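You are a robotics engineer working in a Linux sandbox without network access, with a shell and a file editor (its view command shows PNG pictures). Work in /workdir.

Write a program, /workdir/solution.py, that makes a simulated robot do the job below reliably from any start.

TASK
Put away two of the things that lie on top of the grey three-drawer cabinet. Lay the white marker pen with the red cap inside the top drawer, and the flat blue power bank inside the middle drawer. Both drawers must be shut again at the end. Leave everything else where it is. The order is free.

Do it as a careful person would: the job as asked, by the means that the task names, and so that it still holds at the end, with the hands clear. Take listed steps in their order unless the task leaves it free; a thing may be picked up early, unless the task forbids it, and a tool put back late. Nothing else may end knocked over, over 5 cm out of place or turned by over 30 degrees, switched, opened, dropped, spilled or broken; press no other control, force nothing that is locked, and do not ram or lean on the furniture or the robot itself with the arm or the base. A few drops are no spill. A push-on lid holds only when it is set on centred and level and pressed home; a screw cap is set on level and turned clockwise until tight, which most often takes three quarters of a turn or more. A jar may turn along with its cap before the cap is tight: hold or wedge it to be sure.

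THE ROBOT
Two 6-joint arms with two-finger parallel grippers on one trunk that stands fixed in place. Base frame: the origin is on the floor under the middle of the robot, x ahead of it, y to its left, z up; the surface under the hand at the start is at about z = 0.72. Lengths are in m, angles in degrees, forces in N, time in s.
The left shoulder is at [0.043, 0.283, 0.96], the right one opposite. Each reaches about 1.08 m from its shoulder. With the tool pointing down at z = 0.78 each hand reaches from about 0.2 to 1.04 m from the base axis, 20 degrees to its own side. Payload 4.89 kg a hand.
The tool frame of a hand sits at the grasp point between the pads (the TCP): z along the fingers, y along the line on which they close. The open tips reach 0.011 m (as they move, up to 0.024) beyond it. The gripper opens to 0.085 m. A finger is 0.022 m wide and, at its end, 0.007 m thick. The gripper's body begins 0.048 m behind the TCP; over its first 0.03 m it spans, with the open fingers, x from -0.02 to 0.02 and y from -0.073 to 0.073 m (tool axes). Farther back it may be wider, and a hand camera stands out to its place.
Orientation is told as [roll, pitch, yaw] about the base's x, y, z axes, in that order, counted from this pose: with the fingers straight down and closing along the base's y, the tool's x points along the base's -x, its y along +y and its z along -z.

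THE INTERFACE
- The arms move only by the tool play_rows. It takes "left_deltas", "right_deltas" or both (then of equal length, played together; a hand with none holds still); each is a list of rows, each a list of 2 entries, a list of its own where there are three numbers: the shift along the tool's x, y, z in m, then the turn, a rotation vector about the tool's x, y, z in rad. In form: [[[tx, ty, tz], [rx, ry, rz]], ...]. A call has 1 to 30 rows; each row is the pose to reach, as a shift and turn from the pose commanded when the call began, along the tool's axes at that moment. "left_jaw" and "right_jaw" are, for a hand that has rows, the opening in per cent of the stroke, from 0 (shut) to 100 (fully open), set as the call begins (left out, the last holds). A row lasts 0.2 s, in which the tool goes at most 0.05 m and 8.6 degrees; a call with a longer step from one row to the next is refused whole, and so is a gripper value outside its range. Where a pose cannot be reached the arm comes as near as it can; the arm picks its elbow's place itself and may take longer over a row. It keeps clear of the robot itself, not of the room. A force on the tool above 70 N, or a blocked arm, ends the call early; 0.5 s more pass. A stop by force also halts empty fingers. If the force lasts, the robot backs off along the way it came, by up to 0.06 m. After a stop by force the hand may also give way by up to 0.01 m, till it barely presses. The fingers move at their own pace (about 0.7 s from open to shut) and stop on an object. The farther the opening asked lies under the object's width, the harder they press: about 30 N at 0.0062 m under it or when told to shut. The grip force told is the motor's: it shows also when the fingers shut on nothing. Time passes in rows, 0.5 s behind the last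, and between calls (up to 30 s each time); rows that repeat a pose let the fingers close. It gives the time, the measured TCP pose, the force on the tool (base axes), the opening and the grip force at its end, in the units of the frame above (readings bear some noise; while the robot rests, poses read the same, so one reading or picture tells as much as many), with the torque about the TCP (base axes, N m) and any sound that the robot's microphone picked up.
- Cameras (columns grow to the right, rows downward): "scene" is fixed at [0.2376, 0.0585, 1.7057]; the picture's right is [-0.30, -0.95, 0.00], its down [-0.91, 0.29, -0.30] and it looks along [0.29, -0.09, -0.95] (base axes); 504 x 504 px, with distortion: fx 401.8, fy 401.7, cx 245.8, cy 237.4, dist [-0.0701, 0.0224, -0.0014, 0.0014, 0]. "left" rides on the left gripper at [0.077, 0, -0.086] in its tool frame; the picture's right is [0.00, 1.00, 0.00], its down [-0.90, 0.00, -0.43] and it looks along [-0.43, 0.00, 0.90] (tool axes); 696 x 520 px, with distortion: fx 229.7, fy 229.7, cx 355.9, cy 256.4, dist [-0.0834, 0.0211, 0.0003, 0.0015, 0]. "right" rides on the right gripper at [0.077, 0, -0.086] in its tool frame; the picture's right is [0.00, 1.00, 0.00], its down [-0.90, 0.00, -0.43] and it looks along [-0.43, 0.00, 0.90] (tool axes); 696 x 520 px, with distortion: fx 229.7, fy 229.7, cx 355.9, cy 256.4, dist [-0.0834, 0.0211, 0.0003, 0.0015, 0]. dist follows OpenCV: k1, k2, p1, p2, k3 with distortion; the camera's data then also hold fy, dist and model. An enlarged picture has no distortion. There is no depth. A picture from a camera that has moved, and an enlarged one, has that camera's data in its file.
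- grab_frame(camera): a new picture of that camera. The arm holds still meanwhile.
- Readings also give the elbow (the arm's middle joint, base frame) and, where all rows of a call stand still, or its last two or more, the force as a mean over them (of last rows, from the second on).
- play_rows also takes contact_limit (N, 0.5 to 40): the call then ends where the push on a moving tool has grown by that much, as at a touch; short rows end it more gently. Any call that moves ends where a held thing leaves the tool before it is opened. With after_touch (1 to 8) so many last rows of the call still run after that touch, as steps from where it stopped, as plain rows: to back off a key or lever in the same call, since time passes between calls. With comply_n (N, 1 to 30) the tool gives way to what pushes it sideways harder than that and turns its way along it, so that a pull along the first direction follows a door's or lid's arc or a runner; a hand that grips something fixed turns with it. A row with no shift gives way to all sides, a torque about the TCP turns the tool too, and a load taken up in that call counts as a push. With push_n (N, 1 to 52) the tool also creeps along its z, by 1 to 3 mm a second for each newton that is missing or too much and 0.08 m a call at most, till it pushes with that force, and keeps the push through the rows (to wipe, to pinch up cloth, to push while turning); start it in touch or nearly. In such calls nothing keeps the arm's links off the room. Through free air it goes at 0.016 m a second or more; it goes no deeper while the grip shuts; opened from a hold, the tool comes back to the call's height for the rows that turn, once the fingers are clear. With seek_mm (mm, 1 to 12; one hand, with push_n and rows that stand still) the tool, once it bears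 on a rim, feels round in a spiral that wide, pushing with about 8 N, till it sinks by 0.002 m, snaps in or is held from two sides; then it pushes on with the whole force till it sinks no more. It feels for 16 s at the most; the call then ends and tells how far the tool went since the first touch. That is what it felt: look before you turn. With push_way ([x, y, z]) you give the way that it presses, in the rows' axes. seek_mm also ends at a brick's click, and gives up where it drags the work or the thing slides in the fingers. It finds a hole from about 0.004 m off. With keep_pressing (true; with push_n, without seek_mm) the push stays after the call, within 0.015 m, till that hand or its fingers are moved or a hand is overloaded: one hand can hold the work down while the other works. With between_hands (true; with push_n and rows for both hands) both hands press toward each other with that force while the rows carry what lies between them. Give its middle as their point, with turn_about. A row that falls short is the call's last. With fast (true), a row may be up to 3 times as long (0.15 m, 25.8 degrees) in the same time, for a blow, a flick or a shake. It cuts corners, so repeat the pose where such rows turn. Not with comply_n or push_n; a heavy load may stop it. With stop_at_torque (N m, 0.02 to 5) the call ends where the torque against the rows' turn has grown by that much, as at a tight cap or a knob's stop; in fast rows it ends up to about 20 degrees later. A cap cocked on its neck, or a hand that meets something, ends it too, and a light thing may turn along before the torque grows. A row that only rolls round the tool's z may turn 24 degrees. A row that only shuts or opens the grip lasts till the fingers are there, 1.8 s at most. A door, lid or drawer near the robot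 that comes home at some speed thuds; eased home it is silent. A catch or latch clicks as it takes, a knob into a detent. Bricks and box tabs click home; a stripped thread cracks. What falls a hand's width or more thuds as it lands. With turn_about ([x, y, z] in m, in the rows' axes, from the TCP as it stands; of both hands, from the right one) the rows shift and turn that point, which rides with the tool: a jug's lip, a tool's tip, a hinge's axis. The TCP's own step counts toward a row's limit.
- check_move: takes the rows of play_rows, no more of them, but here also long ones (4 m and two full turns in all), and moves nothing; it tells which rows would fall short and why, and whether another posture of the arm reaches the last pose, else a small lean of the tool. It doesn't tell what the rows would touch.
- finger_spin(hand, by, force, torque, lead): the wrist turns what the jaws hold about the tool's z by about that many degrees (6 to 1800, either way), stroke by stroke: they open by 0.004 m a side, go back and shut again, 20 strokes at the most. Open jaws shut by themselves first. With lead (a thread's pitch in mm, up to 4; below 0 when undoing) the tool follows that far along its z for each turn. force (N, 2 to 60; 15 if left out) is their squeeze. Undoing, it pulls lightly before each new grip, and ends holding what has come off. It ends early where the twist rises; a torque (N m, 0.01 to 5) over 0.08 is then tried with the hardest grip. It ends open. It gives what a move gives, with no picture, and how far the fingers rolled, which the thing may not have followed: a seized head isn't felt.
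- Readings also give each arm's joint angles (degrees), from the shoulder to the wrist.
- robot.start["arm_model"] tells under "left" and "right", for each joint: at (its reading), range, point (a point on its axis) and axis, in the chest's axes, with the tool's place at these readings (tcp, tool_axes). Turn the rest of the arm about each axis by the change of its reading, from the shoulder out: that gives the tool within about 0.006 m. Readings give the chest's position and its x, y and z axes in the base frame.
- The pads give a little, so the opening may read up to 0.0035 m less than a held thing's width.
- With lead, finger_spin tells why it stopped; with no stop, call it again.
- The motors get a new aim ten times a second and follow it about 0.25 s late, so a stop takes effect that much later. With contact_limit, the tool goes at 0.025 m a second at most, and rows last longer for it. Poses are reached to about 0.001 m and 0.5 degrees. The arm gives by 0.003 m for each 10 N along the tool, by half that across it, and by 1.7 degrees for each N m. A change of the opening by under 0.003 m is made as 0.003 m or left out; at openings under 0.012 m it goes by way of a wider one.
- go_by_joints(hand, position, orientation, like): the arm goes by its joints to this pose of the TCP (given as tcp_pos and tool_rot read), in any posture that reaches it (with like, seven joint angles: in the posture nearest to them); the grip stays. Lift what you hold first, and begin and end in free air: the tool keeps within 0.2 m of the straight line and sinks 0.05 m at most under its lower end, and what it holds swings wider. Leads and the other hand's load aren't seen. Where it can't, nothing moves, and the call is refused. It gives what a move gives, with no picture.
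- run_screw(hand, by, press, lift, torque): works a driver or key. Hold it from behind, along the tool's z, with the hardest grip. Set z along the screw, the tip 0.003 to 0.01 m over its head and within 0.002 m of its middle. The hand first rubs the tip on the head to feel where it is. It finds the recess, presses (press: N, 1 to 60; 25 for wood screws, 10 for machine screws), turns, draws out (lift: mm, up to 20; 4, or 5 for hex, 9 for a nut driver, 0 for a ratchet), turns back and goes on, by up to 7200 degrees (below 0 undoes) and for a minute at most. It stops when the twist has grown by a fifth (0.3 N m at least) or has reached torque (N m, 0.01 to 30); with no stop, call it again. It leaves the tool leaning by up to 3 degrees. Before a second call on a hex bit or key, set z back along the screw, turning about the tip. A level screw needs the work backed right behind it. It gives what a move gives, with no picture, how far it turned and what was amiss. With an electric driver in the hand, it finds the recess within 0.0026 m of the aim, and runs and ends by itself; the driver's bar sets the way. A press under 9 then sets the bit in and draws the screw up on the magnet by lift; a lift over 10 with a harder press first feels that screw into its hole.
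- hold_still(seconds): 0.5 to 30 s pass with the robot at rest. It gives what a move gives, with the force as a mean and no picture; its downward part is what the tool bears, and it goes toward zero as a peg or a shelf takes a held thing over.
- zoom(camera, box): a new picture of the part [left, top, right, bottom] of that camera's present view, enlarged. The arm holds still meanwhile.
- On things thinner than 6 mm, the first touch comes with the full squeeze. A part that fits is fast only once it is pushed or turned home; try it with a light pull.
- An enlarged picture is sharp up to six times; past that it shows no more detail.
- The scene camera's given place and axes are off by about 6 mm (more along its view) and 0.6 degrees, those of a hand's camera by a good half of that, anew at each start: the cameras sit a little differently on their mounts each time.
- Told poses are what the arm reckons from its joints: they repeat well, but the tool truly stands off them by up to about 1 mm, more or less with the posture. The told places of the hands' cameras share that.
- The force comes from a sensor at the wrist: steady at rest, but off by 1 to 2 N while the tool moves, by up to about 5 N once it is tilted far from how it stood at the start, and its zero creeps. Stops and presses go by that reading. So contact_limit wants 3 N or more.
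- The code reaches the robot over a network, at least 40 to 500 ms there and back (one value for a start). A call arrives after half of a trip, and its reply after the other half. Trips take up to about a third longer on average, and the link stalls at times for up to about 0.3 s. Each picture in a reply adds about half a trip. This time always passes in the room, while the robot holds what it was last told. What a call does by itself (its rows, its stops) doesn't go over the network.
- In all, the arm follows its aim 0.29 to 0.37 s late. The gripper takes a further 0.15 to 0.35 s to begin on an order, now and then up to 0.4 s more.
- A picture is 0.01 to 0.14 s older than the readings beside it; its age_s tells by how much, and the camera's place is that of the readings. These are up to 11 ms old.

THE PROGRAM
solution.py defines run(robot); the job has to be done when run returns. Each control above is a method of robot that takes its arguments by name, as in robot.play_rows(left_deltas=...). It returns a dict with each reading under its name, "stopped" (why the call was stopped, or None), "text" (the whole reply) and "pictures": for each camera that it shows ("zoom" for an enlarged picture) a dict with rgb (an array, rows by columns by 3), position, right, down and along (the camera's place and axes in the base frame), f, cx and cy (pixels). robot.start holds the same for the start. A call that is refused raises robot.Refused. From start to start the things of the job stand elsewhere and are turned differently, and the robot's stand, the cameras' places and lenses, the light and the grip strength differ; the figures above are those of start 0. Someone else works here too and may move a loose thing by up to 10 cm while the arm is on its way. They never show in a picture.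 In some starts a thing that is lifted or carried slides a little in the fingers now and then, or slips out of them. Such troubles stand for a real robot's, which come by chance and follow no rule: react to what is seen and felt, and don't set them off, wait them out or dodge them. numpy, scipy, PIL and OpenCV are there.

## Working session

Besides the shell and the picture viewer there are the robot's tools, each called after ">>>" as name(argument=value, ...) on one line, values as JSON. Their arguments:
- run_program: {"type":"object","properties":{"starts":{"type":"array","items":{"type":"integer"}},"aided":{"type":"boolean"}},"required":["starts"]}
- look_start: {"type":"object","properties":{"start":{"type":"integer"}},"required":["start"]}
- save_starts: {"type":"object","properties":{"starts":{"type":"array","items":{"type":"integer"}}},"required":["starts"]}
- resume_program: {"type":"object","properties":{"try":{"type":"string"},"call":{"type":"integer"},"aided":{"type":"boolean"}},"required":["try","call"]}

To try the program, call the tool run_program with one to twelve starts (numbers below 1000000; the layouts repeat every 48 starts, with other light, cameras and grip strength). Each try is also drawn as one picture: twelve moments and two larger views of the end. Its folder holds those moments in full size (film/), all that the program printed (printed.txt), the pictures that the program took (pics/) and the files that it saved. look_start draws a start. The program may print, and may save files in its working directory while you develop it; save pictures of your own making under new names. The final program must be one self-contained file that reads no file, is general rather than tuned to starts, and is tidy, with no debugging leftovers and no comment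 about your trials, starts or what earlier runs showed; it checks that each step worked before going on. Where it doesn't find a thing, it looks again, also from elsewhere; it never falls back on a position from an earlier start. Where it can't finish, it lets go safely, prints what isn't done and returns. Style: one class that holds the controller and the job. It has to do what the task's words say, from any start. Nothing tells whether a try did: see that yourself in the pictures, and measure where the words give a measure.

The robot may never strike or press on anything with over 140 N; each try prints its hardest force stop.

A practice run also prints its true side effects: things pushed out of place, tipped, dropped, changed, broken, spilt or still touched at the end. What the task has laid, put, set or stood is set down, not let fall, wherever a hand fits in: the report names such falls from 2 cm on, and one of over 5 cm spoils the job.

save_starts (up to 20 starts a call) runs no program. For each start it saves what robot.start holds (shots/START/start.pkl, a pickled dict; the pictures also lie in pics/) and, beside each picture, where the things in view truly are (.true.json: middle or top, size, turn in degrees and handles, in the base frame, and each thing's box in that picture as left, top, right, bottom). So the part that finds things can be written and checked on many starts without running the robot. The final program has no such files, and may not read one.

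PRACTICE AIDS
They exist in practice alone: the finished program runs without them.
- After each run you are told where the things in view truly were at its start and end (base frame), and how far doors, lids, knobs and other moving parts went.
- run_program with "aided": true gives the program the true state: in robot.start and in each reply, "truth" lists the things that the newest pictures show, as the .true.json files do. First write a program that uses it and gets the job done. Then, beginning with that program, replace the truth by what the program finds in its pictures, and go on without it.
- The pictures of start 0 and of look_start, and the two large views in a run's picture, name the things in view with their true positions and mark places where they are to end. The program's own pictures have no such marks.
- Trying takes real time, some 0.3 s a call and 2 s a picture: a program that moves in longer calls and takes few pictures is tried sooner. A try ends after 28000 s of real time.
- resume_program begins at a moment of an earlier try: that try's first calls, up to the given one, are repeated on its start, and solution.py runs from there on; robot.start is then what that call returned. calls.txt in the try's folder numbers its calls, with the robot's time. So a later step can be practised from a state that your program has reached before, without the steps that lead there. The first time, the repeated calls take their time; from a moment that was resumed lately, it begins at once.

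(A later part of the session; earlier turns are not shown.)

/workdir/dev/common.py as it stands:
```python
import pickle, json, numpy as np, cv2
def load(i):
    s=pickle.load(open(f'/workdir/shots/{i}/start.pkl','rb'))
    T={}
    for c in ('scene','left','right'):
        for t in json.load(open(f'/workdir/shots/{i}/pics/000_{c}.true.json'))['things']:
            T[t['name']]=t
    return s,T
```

View /workdir/dev/scenes0.png

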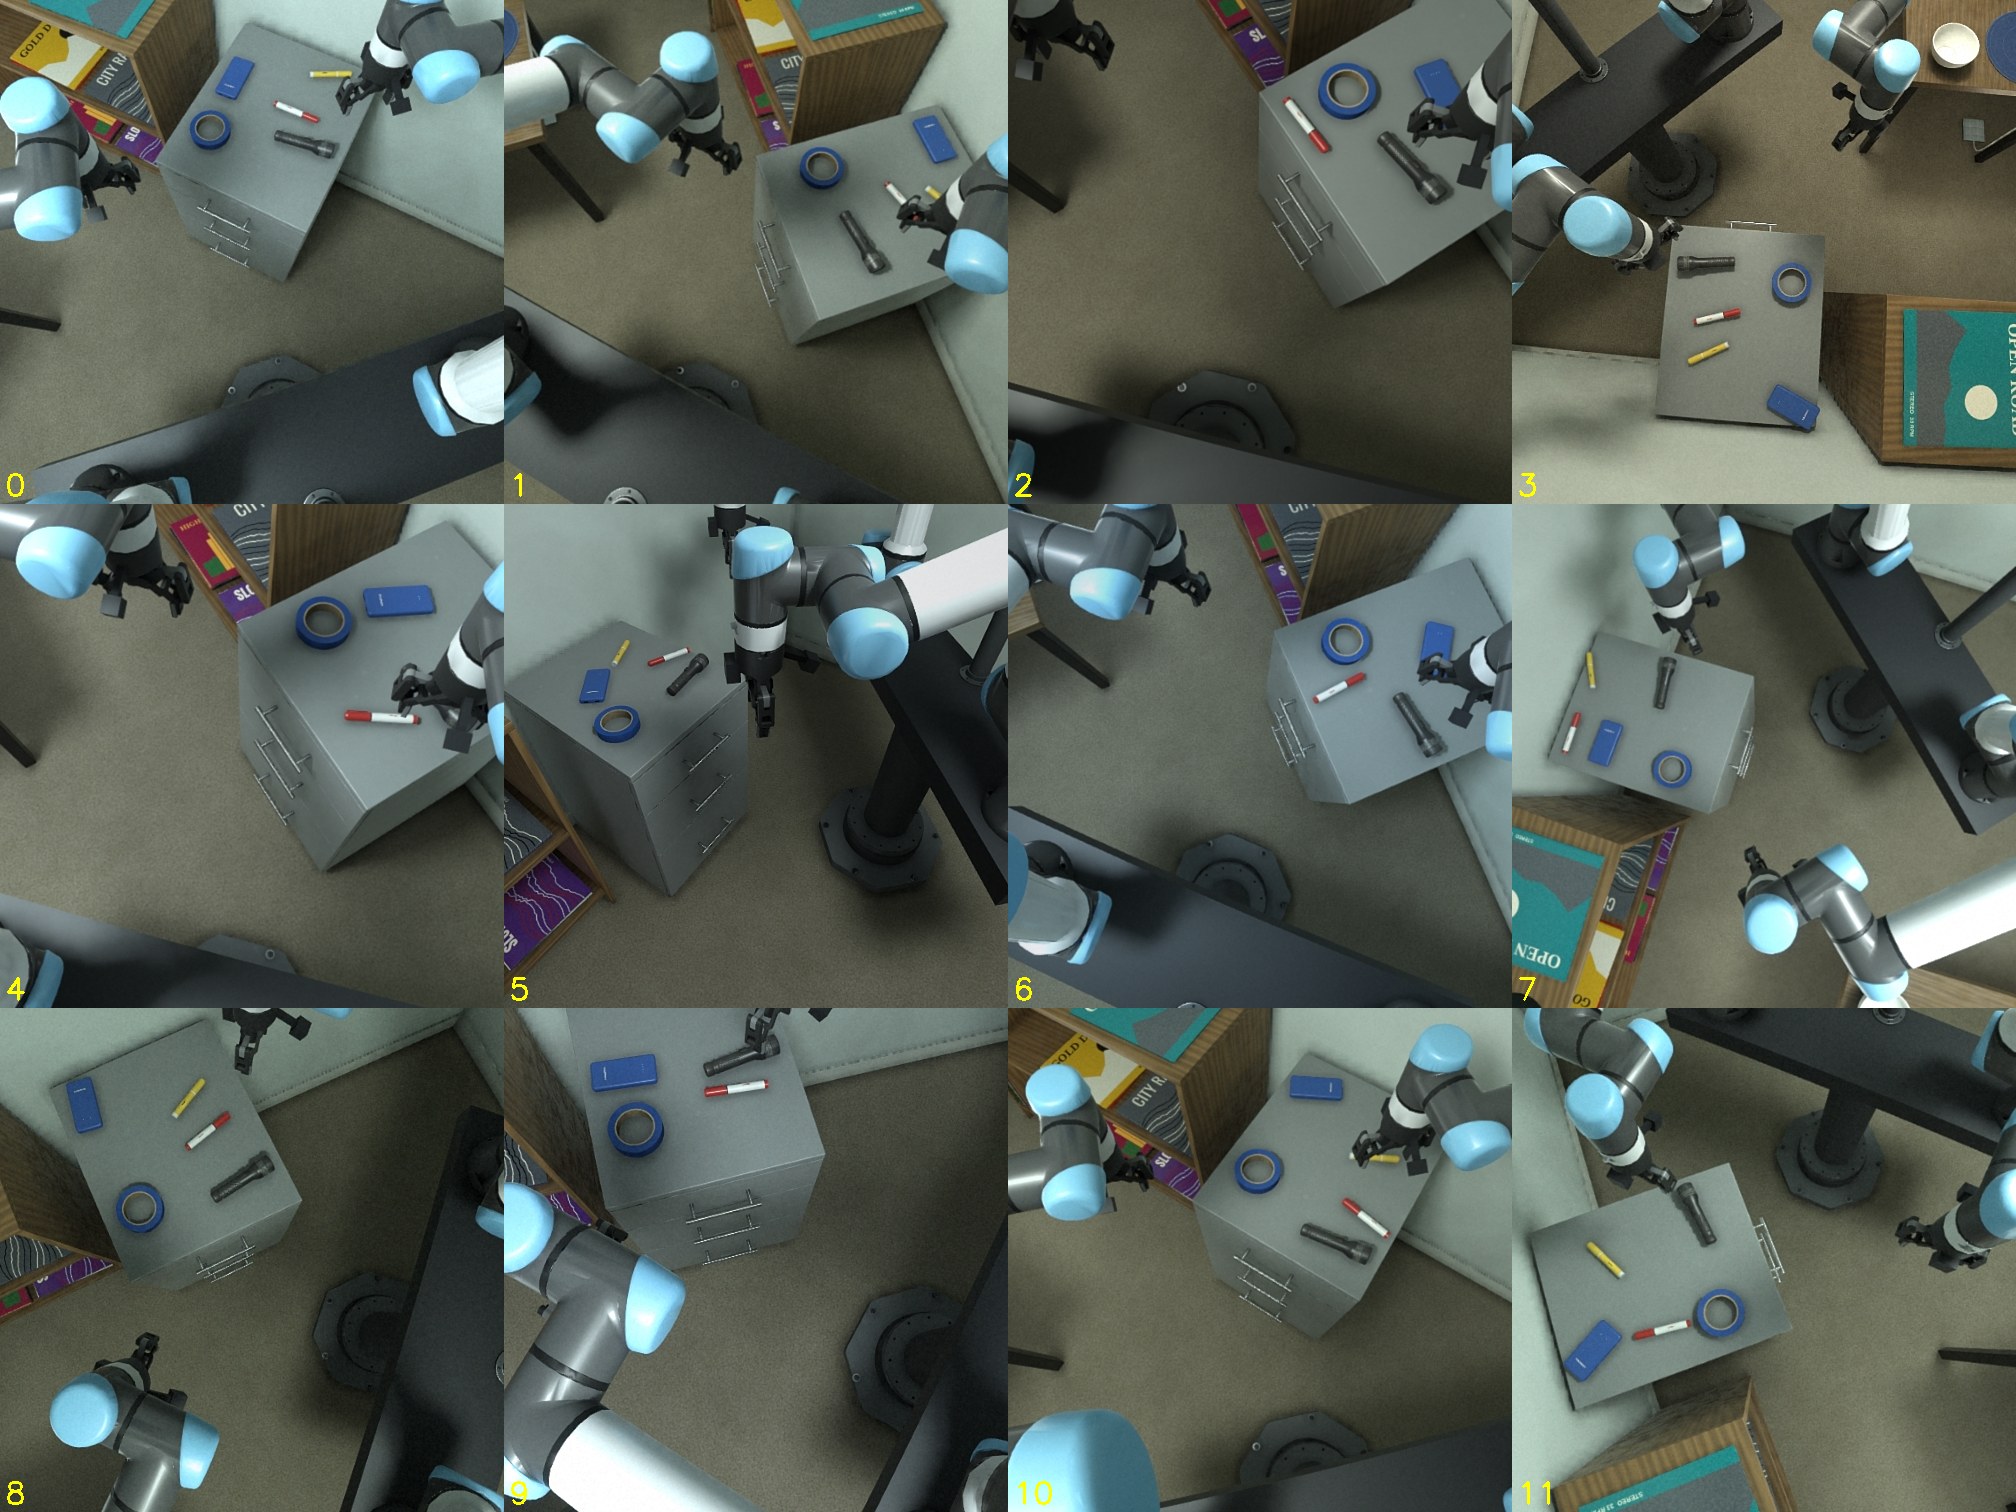

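View /workdir/dev/scenes1.png

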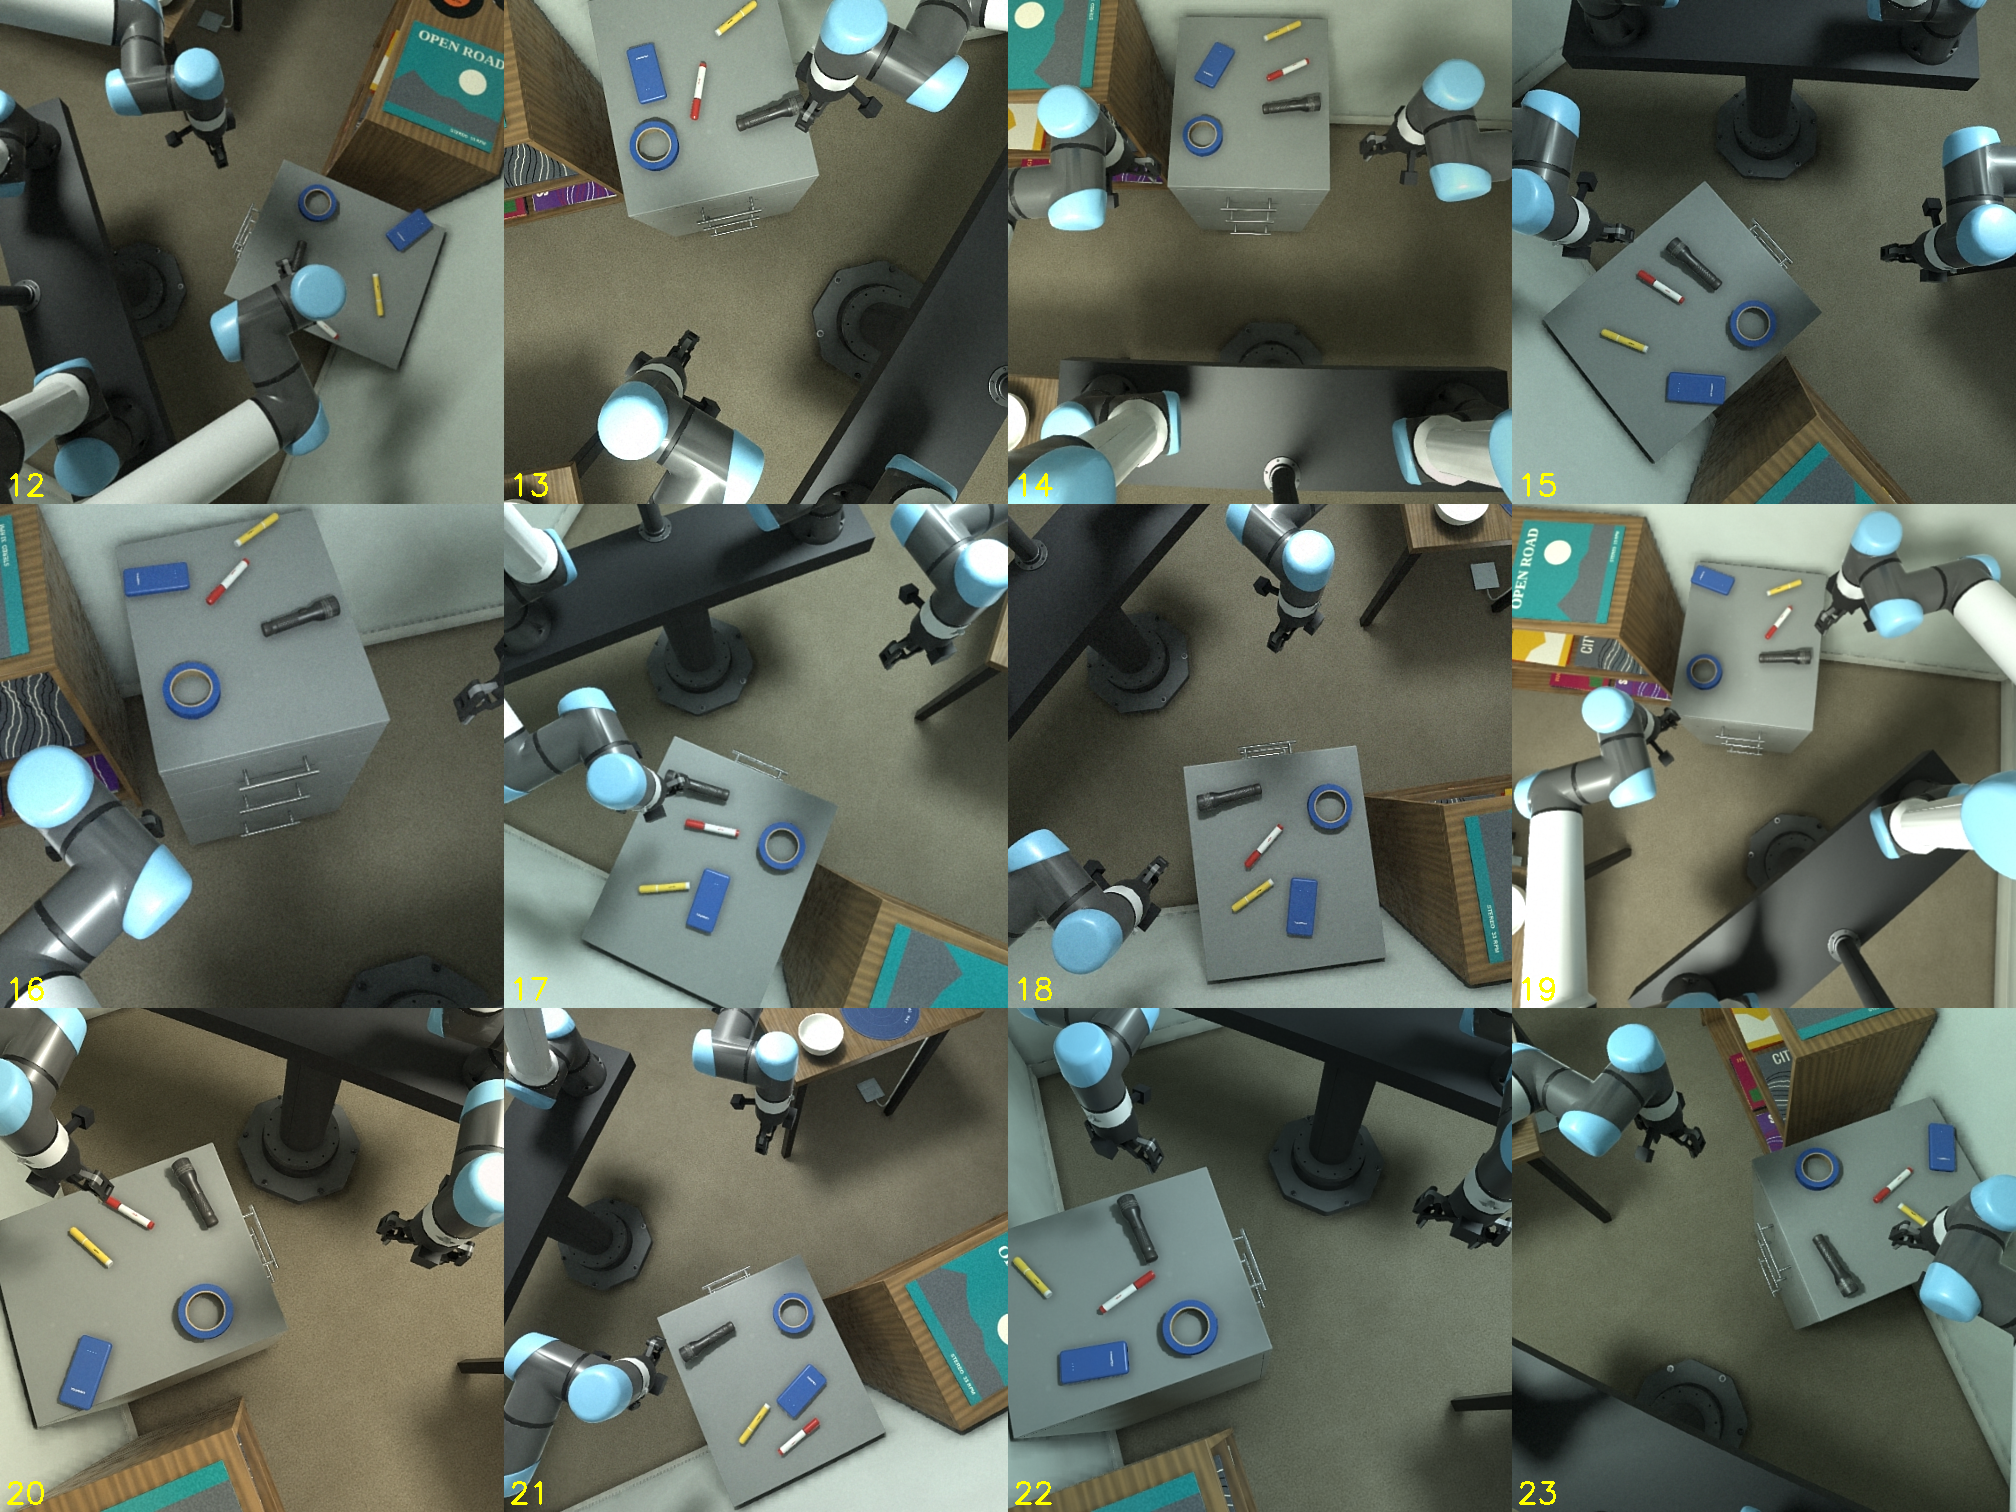

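View /workdir/dev/scenes2.png

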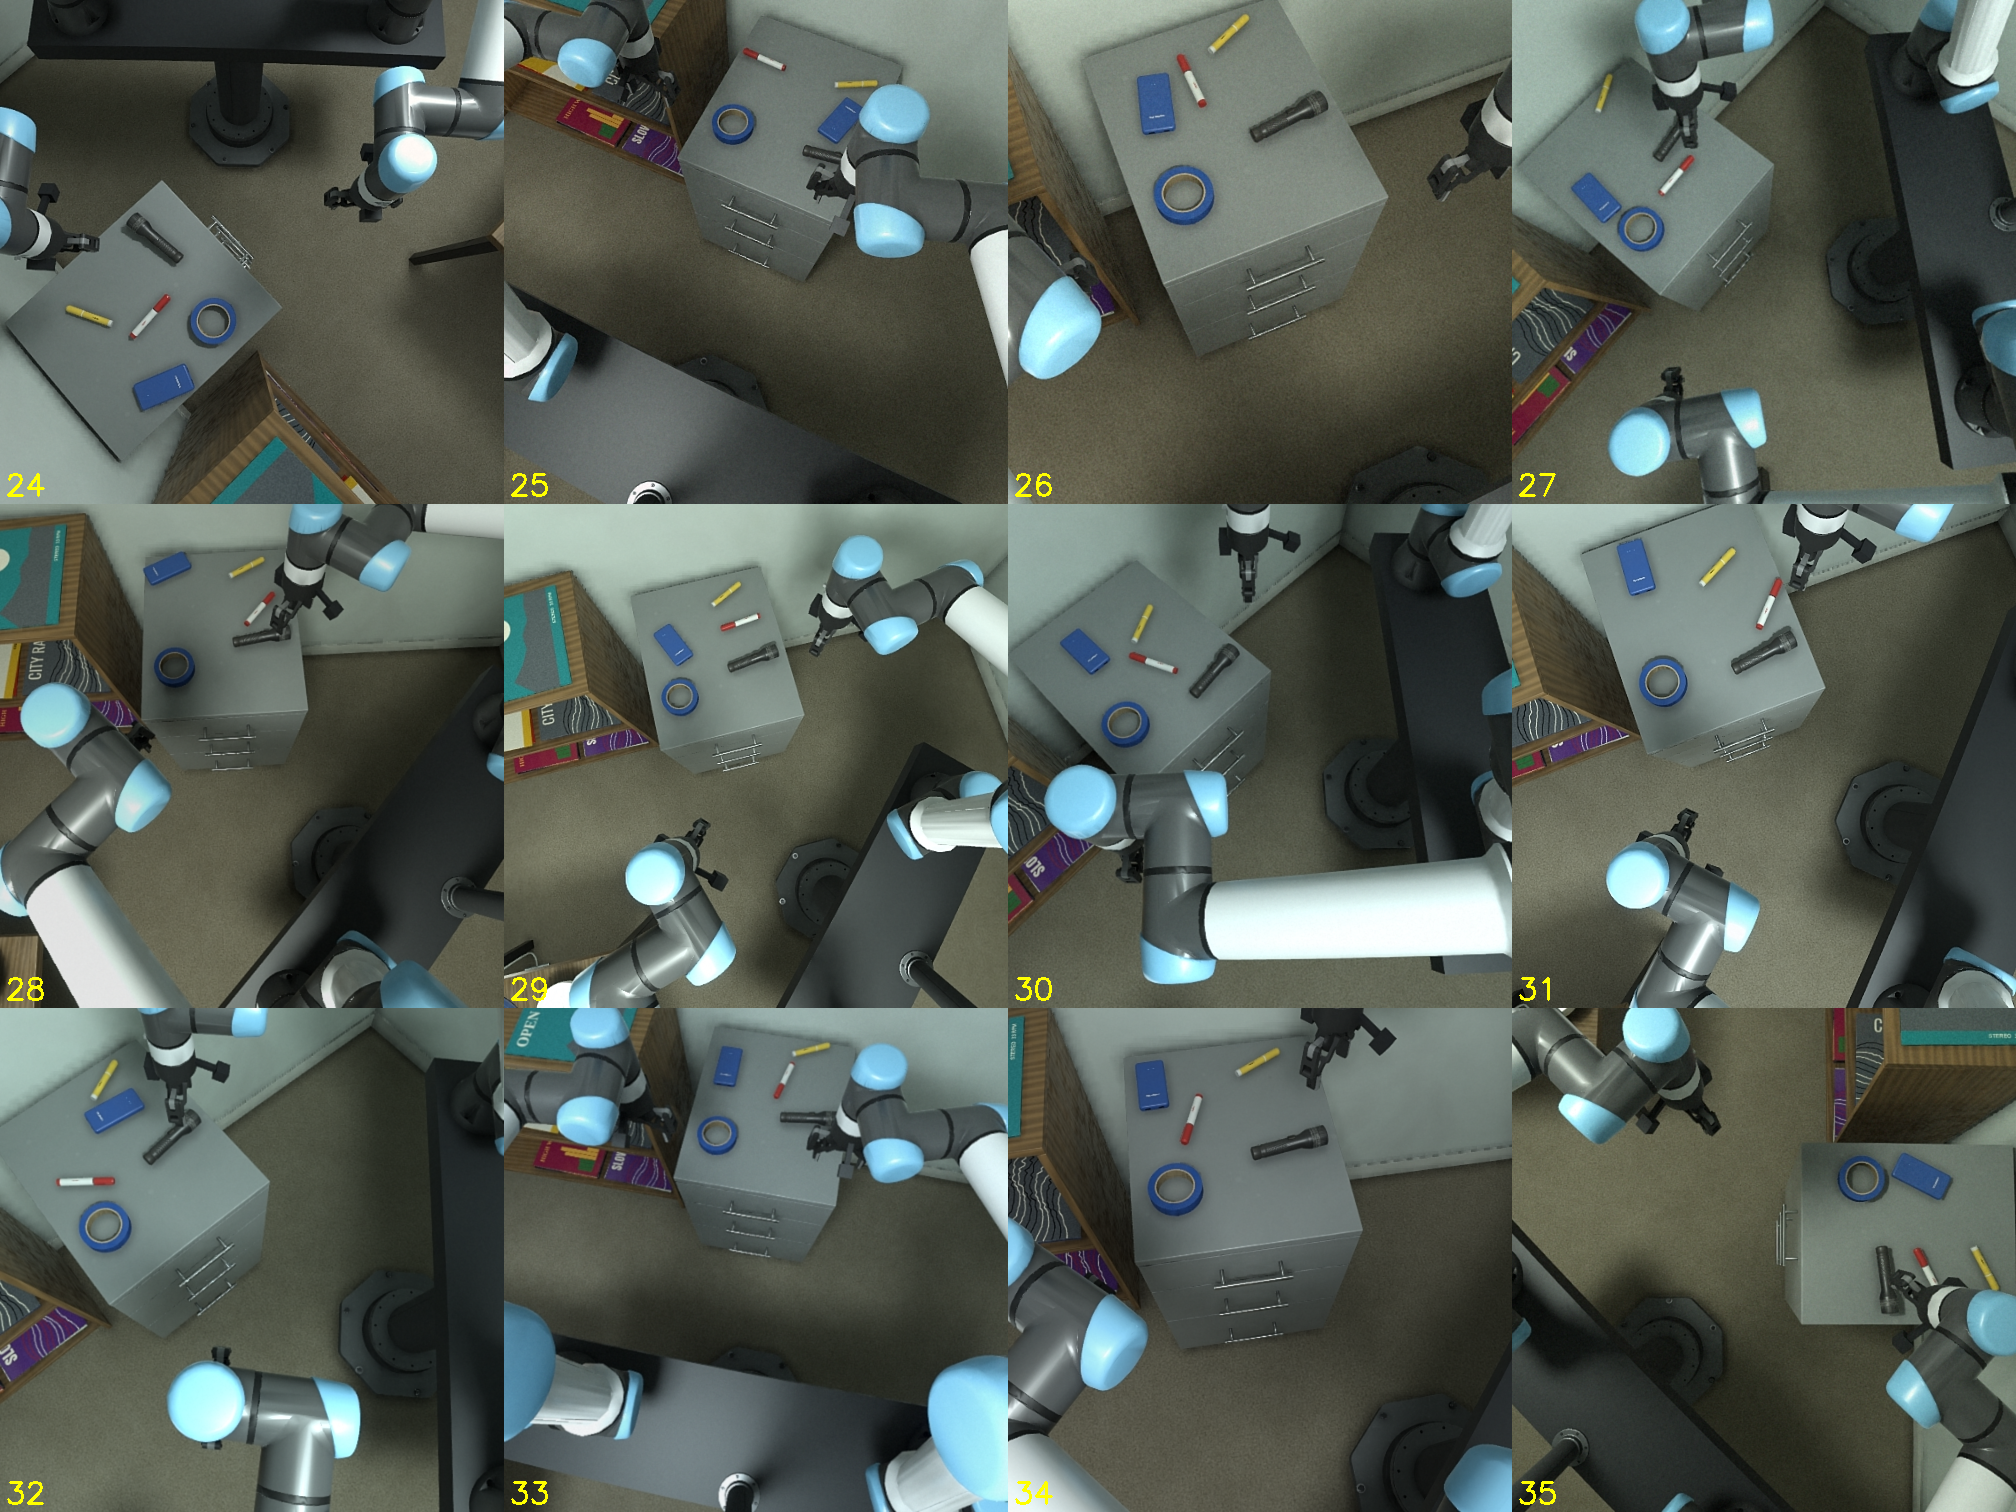

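View /workdir/dev/scenes3.png

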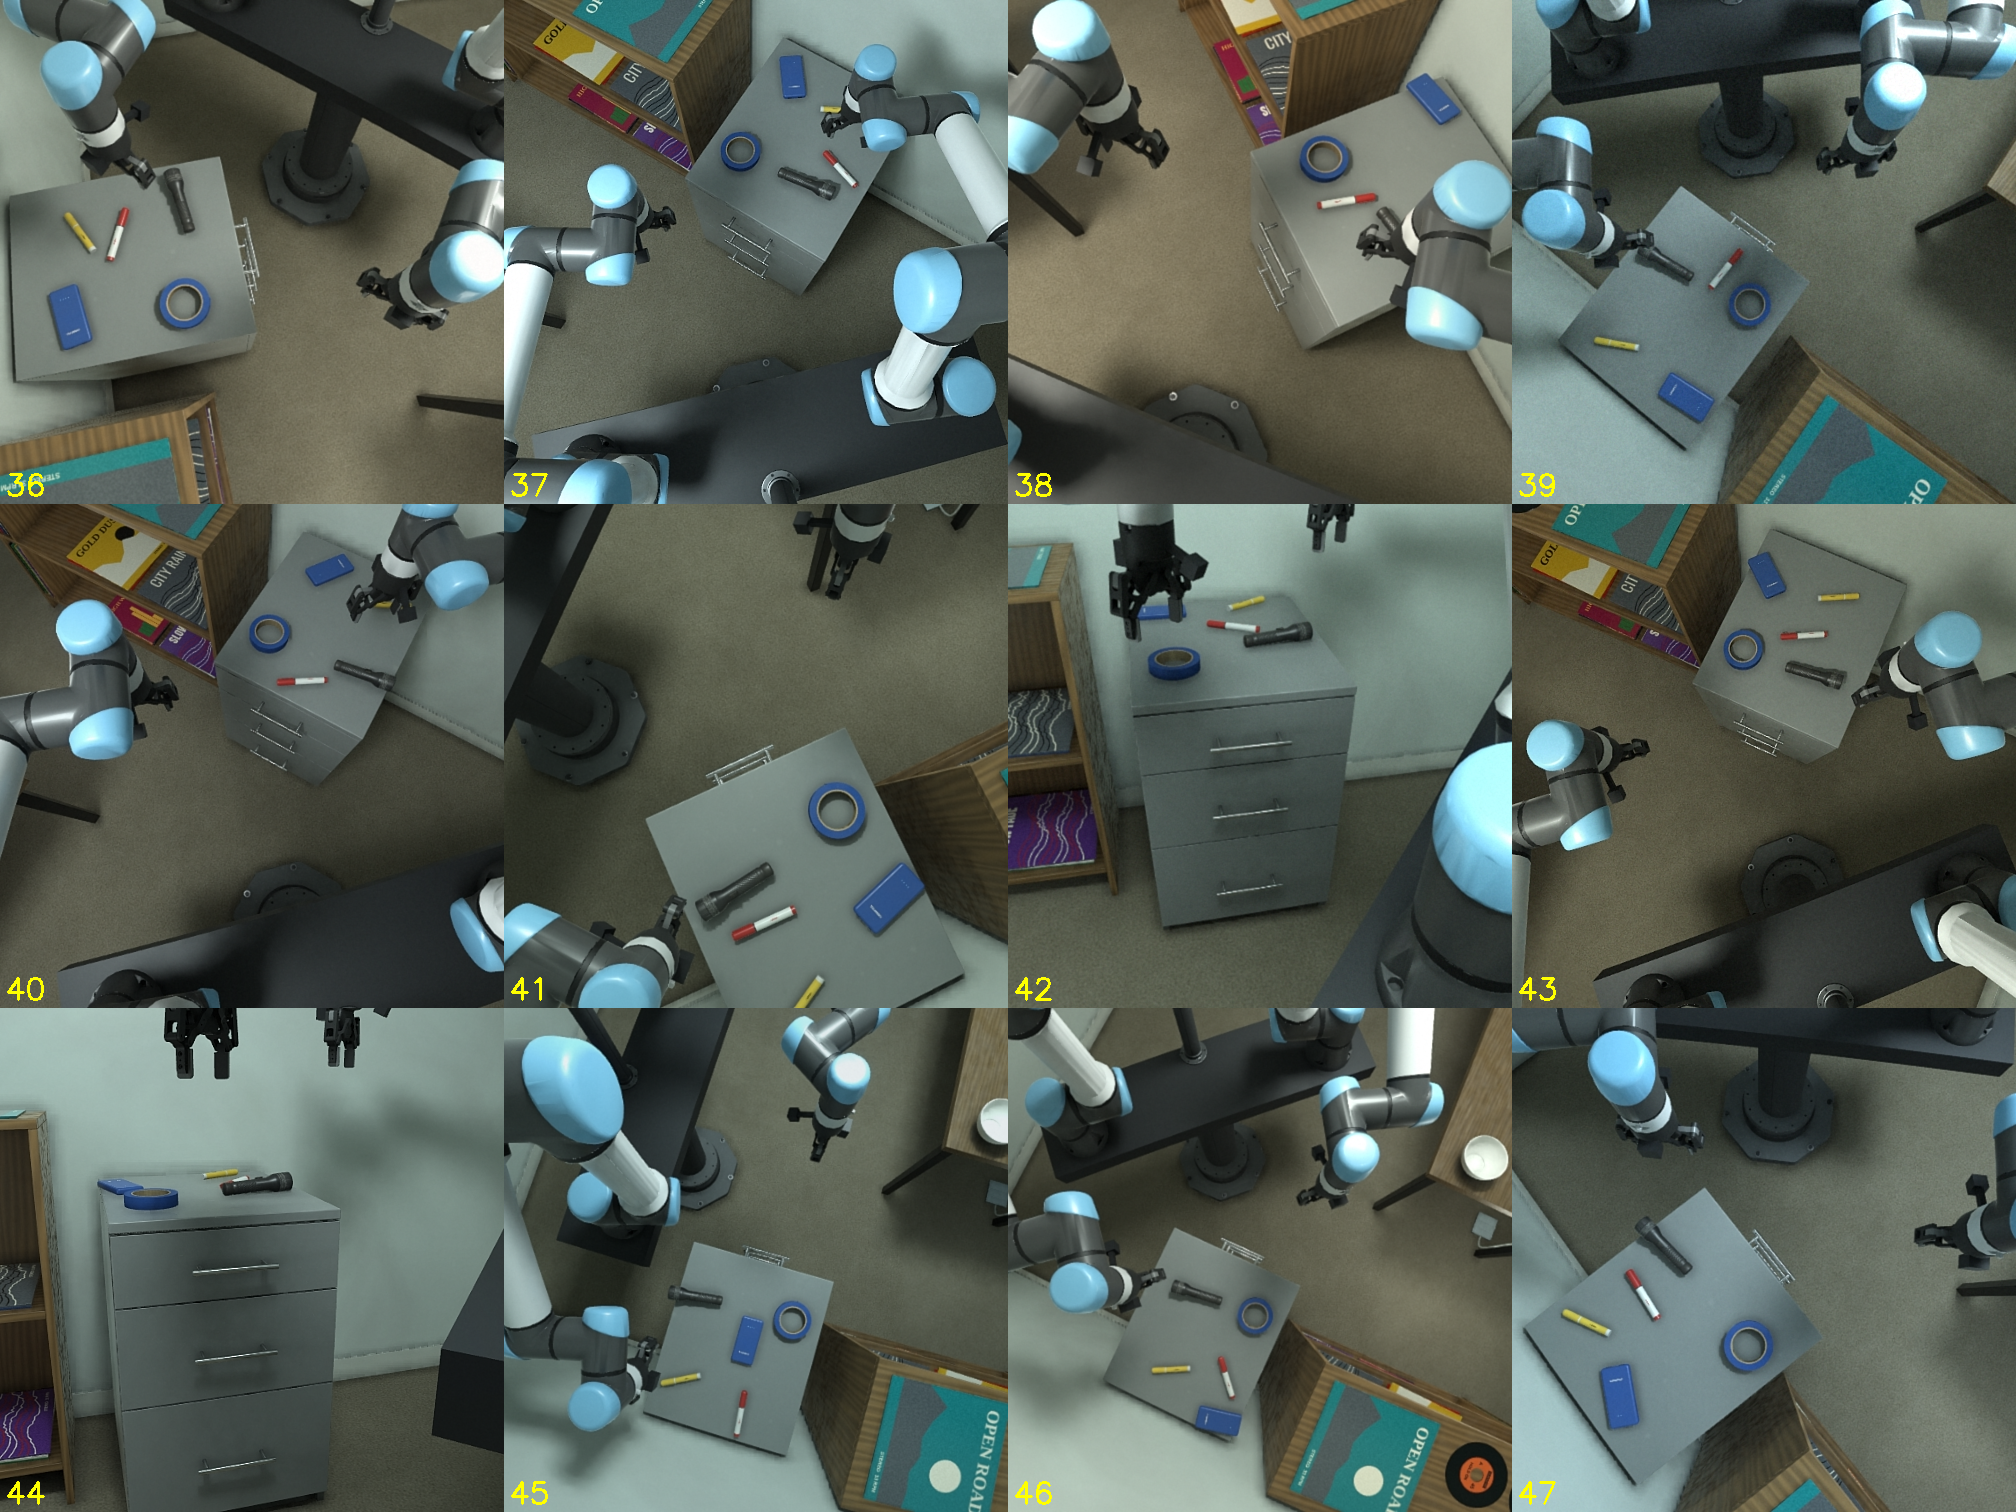

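```bash
cd /workdir/dev; python3 -c "
from common import *
ims=[]
for i in (3,14,16,29,45,42):
    s,T=load(i)
    for c in ('left','right'):
        im=s['pictures'][c]['rgb'].copy()
        cv2.putText(im,f'{i} {c}',(5,510),0,1,(255,255,0),2); ims.append(cv2.resize(im,None,fx=.72,fy=.72,interpolation=cv2.INTER_AREA))
M=np.vstack([np.hstack(ims[j*4:j*4+4]) for j in range(3)])
cv2.imwrite(f'hands.png',M[...,::-1])
for i in range(48):
    s,T=load(i); p=s['pictures']
    print(i,s['left_tcp_pos'],s['right_tcp_pos'],s['left_tool_rot'],s['right_tool_rot'],p['scene']['position'],p['scene']['f'],p['left']['f'],p['right']['f'],p['left']['rgb'].shape,p['scene']['rgb'].shape)
for i in (1,2,3,45): 
    s,T=load(i)
    for h in ('left','right'):
        p=s['pictures'][h]; print(i,h,p['position']-np.array(s[h+'_tcp_pos']),p['along'],p['dist'],p['cx'],p['cy'], s[h+'_joint angles'])
"
```

```text
0 [0.608, 0.2169, 1.0127] [0.6445, -0.3293, 1.0124] [0.0, -0.1, 0.0] [0.0, -0.1, 0.0] [0.2376 0.0585 1.7057] 401.8 229.7 229.7 (520, 696, 3) (504, 504, 3)
1 [0.5709, 0.1614, 0.9577] [0.5994, -0.2821, 0.9882] [0.0, 0.0, 0.0] [0.0, -0.1, 0.0] [ 0.2324 -0.1037  1.691 ] 416.1 229.7 229.7 (520, 696, 3) (504, 504, 3)
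2 [0.6874, 0.326, 0.9808] [0.666, -0.2488, 1.0016] [-0.1, 0.0, 0.0] [0.0, 0.0, 0.1] [ 0.3352 -0.0529  1.6951] 520.4 229.7 229.7 (520, 696, 3) (504, 504, 3)
3 [0.6093, 0.3758, 0.9307] [0.5375, -0.1587, 1.0106] [0.0, -0.1, 0.1] [0.0, 0.0, 0.0] [ 0.7322 -0.0568  1.7315] 340.0 229.7 229.7 (520, 696, 3) (504, 504, 3)
4 [0.6046, 0.2583, 1.0087] [0.5295, -0.1836, 1.0016] [0.0, -0.1, -0.1] [0.0, 0.0, 0.0] [ 0.1526 -0.0089  1.693 ] 566.0 229.7 229.7 (520, 696, 3) (504, 504, 3)
5 [0.5479, 0.2417, 0.9772] [0.5265, -0.2862, 1.0054] [0.0, 0.0, 0.0] [0.0, 0.0, 0.0] [0.6388 0.7551 1.4512] 412.9 229.7 229.7 (520, 696, 3) (504, 504, 3)
6 [0.6885, 0.3457, 0.9668] [0.7148, -0.1917, 0.9565] [0.0, 0.0, 0.0] [0.0, 0.1, 0.0] [0.3975 0.0665 1.6994] 411.1 229.7 229.7 (520, 696, 3) (504, 504, 3)
7 [0.7326, 0.3158, 0.9756] [0.6346, -0.2775, 0.9736] [0.0, 0.0, 0.0] [0.0, 0.0, 0.0] [0.6596 0.1462 1.7635] 330.5 229.7 229.7 (520, 696, 3) (504, 504, 3)
8 [0.6438, 0.2339, 0.9455] [0.6558, -0.4048, 0.9761] [0.0, 0.0, 0.0] [0.0, 0.0, 0.0] [0.5029 0.0575 1.7269] 419.4 229.7 229.7 (520, 696, 3) (504, 504, 3)
9 [0.6909, 0.3049, 1.0101] [0.7074, -0.2156, 0.9361] [0.0, 0.0, 0.0] [0.0, 0.0, 0.0] [0.4562 0.3105 1.7143] 524.3 229.7 229.7 (520, 696, 3) (504, 504, 3)
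10 [0.7315, 0.2921, 0.9332] [0.6904, -0.2232, 0.9303] [0.0, -0.1, 0.1] [0.1, 0.1, 0.0] [0.3167 0.1219 1.6557] 429.1 229.7 229.7 (520, 696, 3) (504, 504, 3)
11 [0.5724, 0.2523, 1.0001] [0.6513, -0.2996, 0.9521] [0.0, 0.0, 0.2] [0.0, 0.0, 0.0] [0.8383 0.0328 1.7234] 414.8 229.7 229.7 (520, 696, 3) (504, 504, 3)
12 [0.5422, 0.1443, 0.9644] [0.5807, -0.2445, 0.9854] [0.0, 0.0, 0.0] [0.0, 0.0, 0.0] [ 0.4824 -0.2158  1.7275] 339.8 229.7 229.7 (520, 696, 3) (504, 504, 3)
13 [0.5409, 0.2984, 0.9721] [0.5775, -0.2407, 0.9457] [0.0, 0.0, 0.0] [0.0, 0.0, 0.0] [0.5233 0.0868 1.7386] 442.6 229.7 229.7 (520, 696, 3) (504, 504, 3)
14 [0.578, 0.3403, 0.9931] [0.638, -0.2058, 0.9816] [0.0, 0.0, 0.0] [0.1, -0.1, -0.1] [0.3298 0.0769 1.7646] 382.0 229.7 229.7 (520, 696, 3) (504, 504, 3)
15 [0.668, 0.3092, 0.9492] [0.6688, -0.298, 0.9826] [0.0, -0.1, 0.0] [0.0, 0.0, 0.0] [0.7731 0.0122 1.7391] 397.9 229.7 229.7 (520, 696, 3) (504, 504, 3)
16 [0.5084, 0.5406, 0.9571] [0.5601, -0.0201, 1.0113] [0.0, 0.0, 0.0] [0.1, -0.1, 0.1] [0.3124 0.4031 1.7304] 573.2 229.7 229.7 (520, 696, 3) (504, 504, 3)
17 [0.5646, 0.3588, 1.0141] [0.6267, -0.206, 0.9178] [0.0, -0.1, 0.0] [0.0, 0.0, 0.0] [ 0.7533 -0.0475  1.7625] 411.2 229.7 229.7 (520, 696, 3) (504, 504, 3)
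18 [0.6024, 0.2023, 0.9308] [0.6974, -0.3935, 0.9763] [0.0, 0.0, 0.0] [0.0, -0.1, 0.0] [ 0.7382 -0.1131  1.7616] 398.0 229.7 229.7 (520, 696, 3) (504, 504, 3)
19 [0.6457, 0.0342, 0.9446] [0.596, -0.4886, 0.9873] [0.0, 0.0, 0.0] [0.0, -0.1, -0.1] [ 0.4026 -0.0748  1.7393] 328.1 229.7 229.7 (520, 696, 3) (504, 504, 3)
20 [0.5615, 0.3431, 0.9161] [0.6961, -0.2239, 0.9542] [0.0, 0.0, -0.1] [0.0, 0.0, 0.0] [0.8561 0.171  1.6849] 462.0 229.7 229.7 (520, 696, 3) (504, 504, 3)
21 [0.7088, 0.3456, 0.9465] [0.663, -0.2719, 0.9552] [0.0, 0.0, 0.0] [0.0, 0.0, 0.0] [ 0.8172 -0.1009  1.7523] 352.3 229.7 229.7 (520, 696, 3) (504, 504, 3)
22 [0.6198, 0.3334, 0.9584] [0.7118, -0.2533, 0.9185] [0.0, 0.0, -0.1] [0.0, 0.0, 0.0] [1.0317 0.1607 1.6721] 456.0 229.7 229.7 (520, 696, 3) (504, 504, 3)
23 [0.7, 0.1869, 0.918] [0.6793, -0.3654, 0.9165] [0.0, 0.0, 0.0] [0.1, 0.0, 0.0] [ 0.3865 -0.1389  1.6585] 382.9 229.7 229.7 (520, 696, 3) (504, 504, 3)
24 [0.5988, 0.2692, 0.9176] [0.7113, -0.304, 0.9789] [0.0, 0.1, 0.1] [0.0, 0.0, 0.1] [0.7885 0.0359 1.7367] 399.1 229.7 229.7 (520, 696, 3) (504, 504, 3)
25 [0.6573, 0.3653, 0.9371] [0.5502, -0.106, 0.9988] [-0.1, 0.0, 0.1] [0.0, 0.0, 0.0] [ 0.2103 -0.0659  1.6966] 411.7 229.7 229.7 (520, 696, 3) (504, 504, 3)
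26 [0.6097, 0.5163, 1.0141] [0.5567, -0.0673, 1.0194] [0.0, 0.0, -0.1] [-0.2, -0.3, 0.1] [0.3156 0.3496 1.7292] 593.0 229.7 229.7 (520, 696, 3) (504, 504, 3)
27 [0.7137, 0.3417, 0.9161] [0.6459, -0.2081, 0.9895] [0.0, 0.0, 0.0] [-0.1, -0.1, 0.2] [0.5569 0.2208 1.7175] 402.3 229.7 229.7 (520, 696, 3) (504, 504, 3)
28 [0.6105, 0.2699, 1.0117] [0.5932, -0.2034, 0.9728] [0.0, 0.0, 0.0] [0.0, 0.1, 0.0] [0.3448 0.2355 1.6926] 380.2 229.7 229.7 (520, 696, 3) (504, 504, 3)
29 [0.5603, 0.0068, 1.0241] [0.5497, -0.5768, 1.0026] [0.0, 0.0, 0.0] [0.0, 0.0, 0.0] [ 0.4931 -0.1299  1.7972] 357.7 229.7 229.7 (520, 696, 3) (504, 504, 3)
30 [0.7076, 0.3113, 0.9491] [0.5219, -0.2049, 0.9913] [0.0, 0.0, 0.0] [0.0, 0.0, 0.0] [0.5221 0.4246 1.6765] 422.0 229.7 229.7 (520, 696, 3) (504, 504, 3)
31 [0.6383, 0.2592, 0.9329] [0.6297, -0.3067, 1.0129] [0.0, 0.0, 0.0] [0.1, -0.1, 0.0] [0.5414 0.0979 1.7631] 435.2 229.7 229.7 (520, 696, 3) (504, 504, 3)
32 [0.5907, 0.2631, 0.9356] [0.7228, -0.2838, 0.9184] [0.0, 0.1, 0.0] [0.0, 0.0, -0.1] [0.5522 0.2451 1.6792] 451.8 229.7 229.7 (520, 696, 3) (504, 504, 3)
33 [0.6099, 0.3306, 0.9929] [0.6396, -0.0809, 0.9633] [0.0, 0.0, 0.0] [0.0, 0.0, 0.0] [0.2081 0.039  1.708 ] 387.4 229.7 229.7 (520, 696, 3) (504, 504, 3)
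34 [0.7037, 0.3146, 0.9472] [0.6738, -0.2655, 0.9982] [0.0, 0.0, 0.1] [-0.2, 0.0, 0.1] [0.3888 0.329  1.6593] 525.0 229.7 229.7 (520, 696, 3) (504, 504, 3)
35 [0.6457, 0.2919, 0.9794] [0.6888, -0.2609, 0.9793] [0.0, 0.0, 0.0] [0.0, 0.0, 0.0] [ 5.3690e-01 -1.6000e-03  1.7527e+00] 410.6 229.7 229.7 (520, 696, 3) (504, 504, 3)
36 [0.641, 0.3507, 0.9409] [0.6961, -0.196, 0.9612] [0.0, 0.0, 0.0] [0.0, 0.0, 0.0] [0.8833 0.2062 1.6851] 415.7 229.7 229.7 (520, 696, 3) (504, 504, 3)
37 [0.5365, 0.1627, 1.0002] [0.6936, -0.3576, 0.9416] [0.0, 0.0, 0.0] [0.0, 0.0, 0.0] [0.1929 0.005  2.0682] 505.6 229.7 229.7 (520, 696, 3) (504, 504, 3)
38 [0.5652, 0.2324, 1.0109] [0.5499, -0.2438, 0.9748] [0.0, 0.0, 0.1] [0.0, 0.0, 0.1] [ 0.2818 -0.0902  1.6924] 453.7 229.7 229.7 (520, 696, 3) (504, 504, 3)
39 [0.5743, 0.1799, 1.0198] [0.6709, -0.3059, 0.9874] [0.0, 0.0, 0.0] [0.0, 0.0, 0.0] [ 0.8186 -0.0407  1.7594] 376.7 229.7 229.7 (520, 696, 3) (504, 504, 3)
40 [0.6079, 0.2339, 0.9702] [0.7132, -0.2933, 0.9582] [0.0, 0.0, 0.0] [0.0, 0.0, 0.0] [0.2881 0.1065 1.6578] 376.1 229.7 229.7 (520, 696, 3) (504, 504, 3)
41 [0.7044, 0.3495, 0.9303] [0.6419, -0.3324, 0.9146] [0.0, 0.0, 0.0] [0.0, 0.0, 0.0] [ 0.6999 -0.1032  1.7012] 474.5 229.7 229.7 (520, 696, 3) (504, 504, 3)
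42 [0.611, 0.1946, 0.9393] [0.524, -0.1982, 0.9948] [0.1, 0.0, -0.1] [0.0, 0.0, 0.0] [0.0637 0.7519 1.2563] 538.9 229.7 229.7 (520, 696, 3) (504, 504, 3)
43 [0.6365, 0.2533, 0.9441] [0.564, -0.3136, 1.0172] [0.0, 0.0, 0.1] [0.0, 0.1, -0.1] [ 0.4714 -0.011   1.7665] 369.1 229.7 229.7 (520, 696, 3) (504, 504, 3)
44 [0.5622, 0.2108, 0.9812] [0.5433, -0.2775, 1.0082] [0.0, 0.0, 0.1] [0.0, 0.0, 0.1] [0.1123 0.9067 0.9572] 580.5 229.7 229.7 (520, 696, 3) (504, 504, 3)
45 [0.5517, -0.0994, 0.9163] [0.2943, -0.7691, 0.9307] [0.0, 0.0, 0.0] [0.0, 0.0, 0.0] [ 0.4809 -0.4975  1.7304] 324.9 229.7 229.7 (520, 696, 3) (504, 504, 3)
46 [0.534, 0.1708, 0.9636] [0.594, -0.3262, 1.0222] [0.0, 0.0, 0.1] [0.1, -0.1, -0.1] [ 0.6602 -0.0725  1.792 ] 324.4 229.7 229.7 (520, 696, 3) (504, 504, 3)
47 [0.6515, 0.3335, 0.9942] [0.5274, -0.1898, 0.9842] [0.0, 0.0, 0.0] [0.0, 0.0, 0.0] [0.7915 0.0115 1.7554] 436.2 229.7 229.7 (520, 696, 3) (504, 504, 3)
1 left [-0.0764  0.0007  0.0861] [ 4.309e-01  7.000e-04 -9.024e-01] [-0.0834  0.0211  0.0003  0.0015  0.    ] 355.9 256.4 [13.3, 14.2, 0.0, 101.9, 116.1, 90.0, 13.3]
1 right [-7.76e-02 -1.00e-04  8.60e-02] [ 0.4328  0.0015 -0.9014] [-0.0834  0.0211  0.0003  0.0015  0.    ] 355.9 256.4 [0.4, 10.4, 0.0, 101.8, 112.3, 90.0, 0.4]
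2 left [-0.0767 -0.0002  0.0862] [ 0.4305 -0.0014 -0.9026] [-0.0834  0.0211  0.0003  0.0015  0.    ] 355.9 256.4 [-3.7, 20.9, 0.0, 89.1, 110.0, 89.9, -3.7]
2 right [-0.0765  0.0002  0.0856] [ 4.304e-01  3.000e-04 -9.026e-01] [-0.0834  0.0211  0.0003  0.0015  0.    ] 355.9 256.4 [3.5, 19.4, 0.0, 88.0, 107.4, 90.0, 3.4]
3 left [-0.0764 -0.0007  0.0862] [ 4.304e-01  2.000e-04 -9.026e-01] [-0.0834  0.0211  0.0003  0.0015  0.    ] 355.9 256.4 [-9.5, 13.3, 0.0, 107.5, 120.9, 90.0, -9.3]
3 right [-0.0769  0.0005  0.0859] [ 4.290e-01 -8.000e-04 -9.032e-01] [-0.0834  0.0211  0.0003  0.0015  0.    ] 355.9 256.4 [14.4, 7.7, 0.0, 101.4, 109.2, 90.0, 14.4]
45 left [-0.0764 -0.0006  0.0859] [ 0.4304  0.0011 -0.9026] [-0.0834  0.0211  0.0003  0.0015  0.    ] 355.9 256.4 [35.8, 34.6, 0.0, 78.2, 112.8, 90.0, 35.8]
45 right [-0.077   0.0011  0.0858] [ 0.4299  0.001  -0.9029] [-0.0834  0.0211  0.0003  0.0015  0.    ] 355.9 256.4 [-74.7, -4.3, 0.0, 126.9, 122.6, 90.0, -74.7]
```

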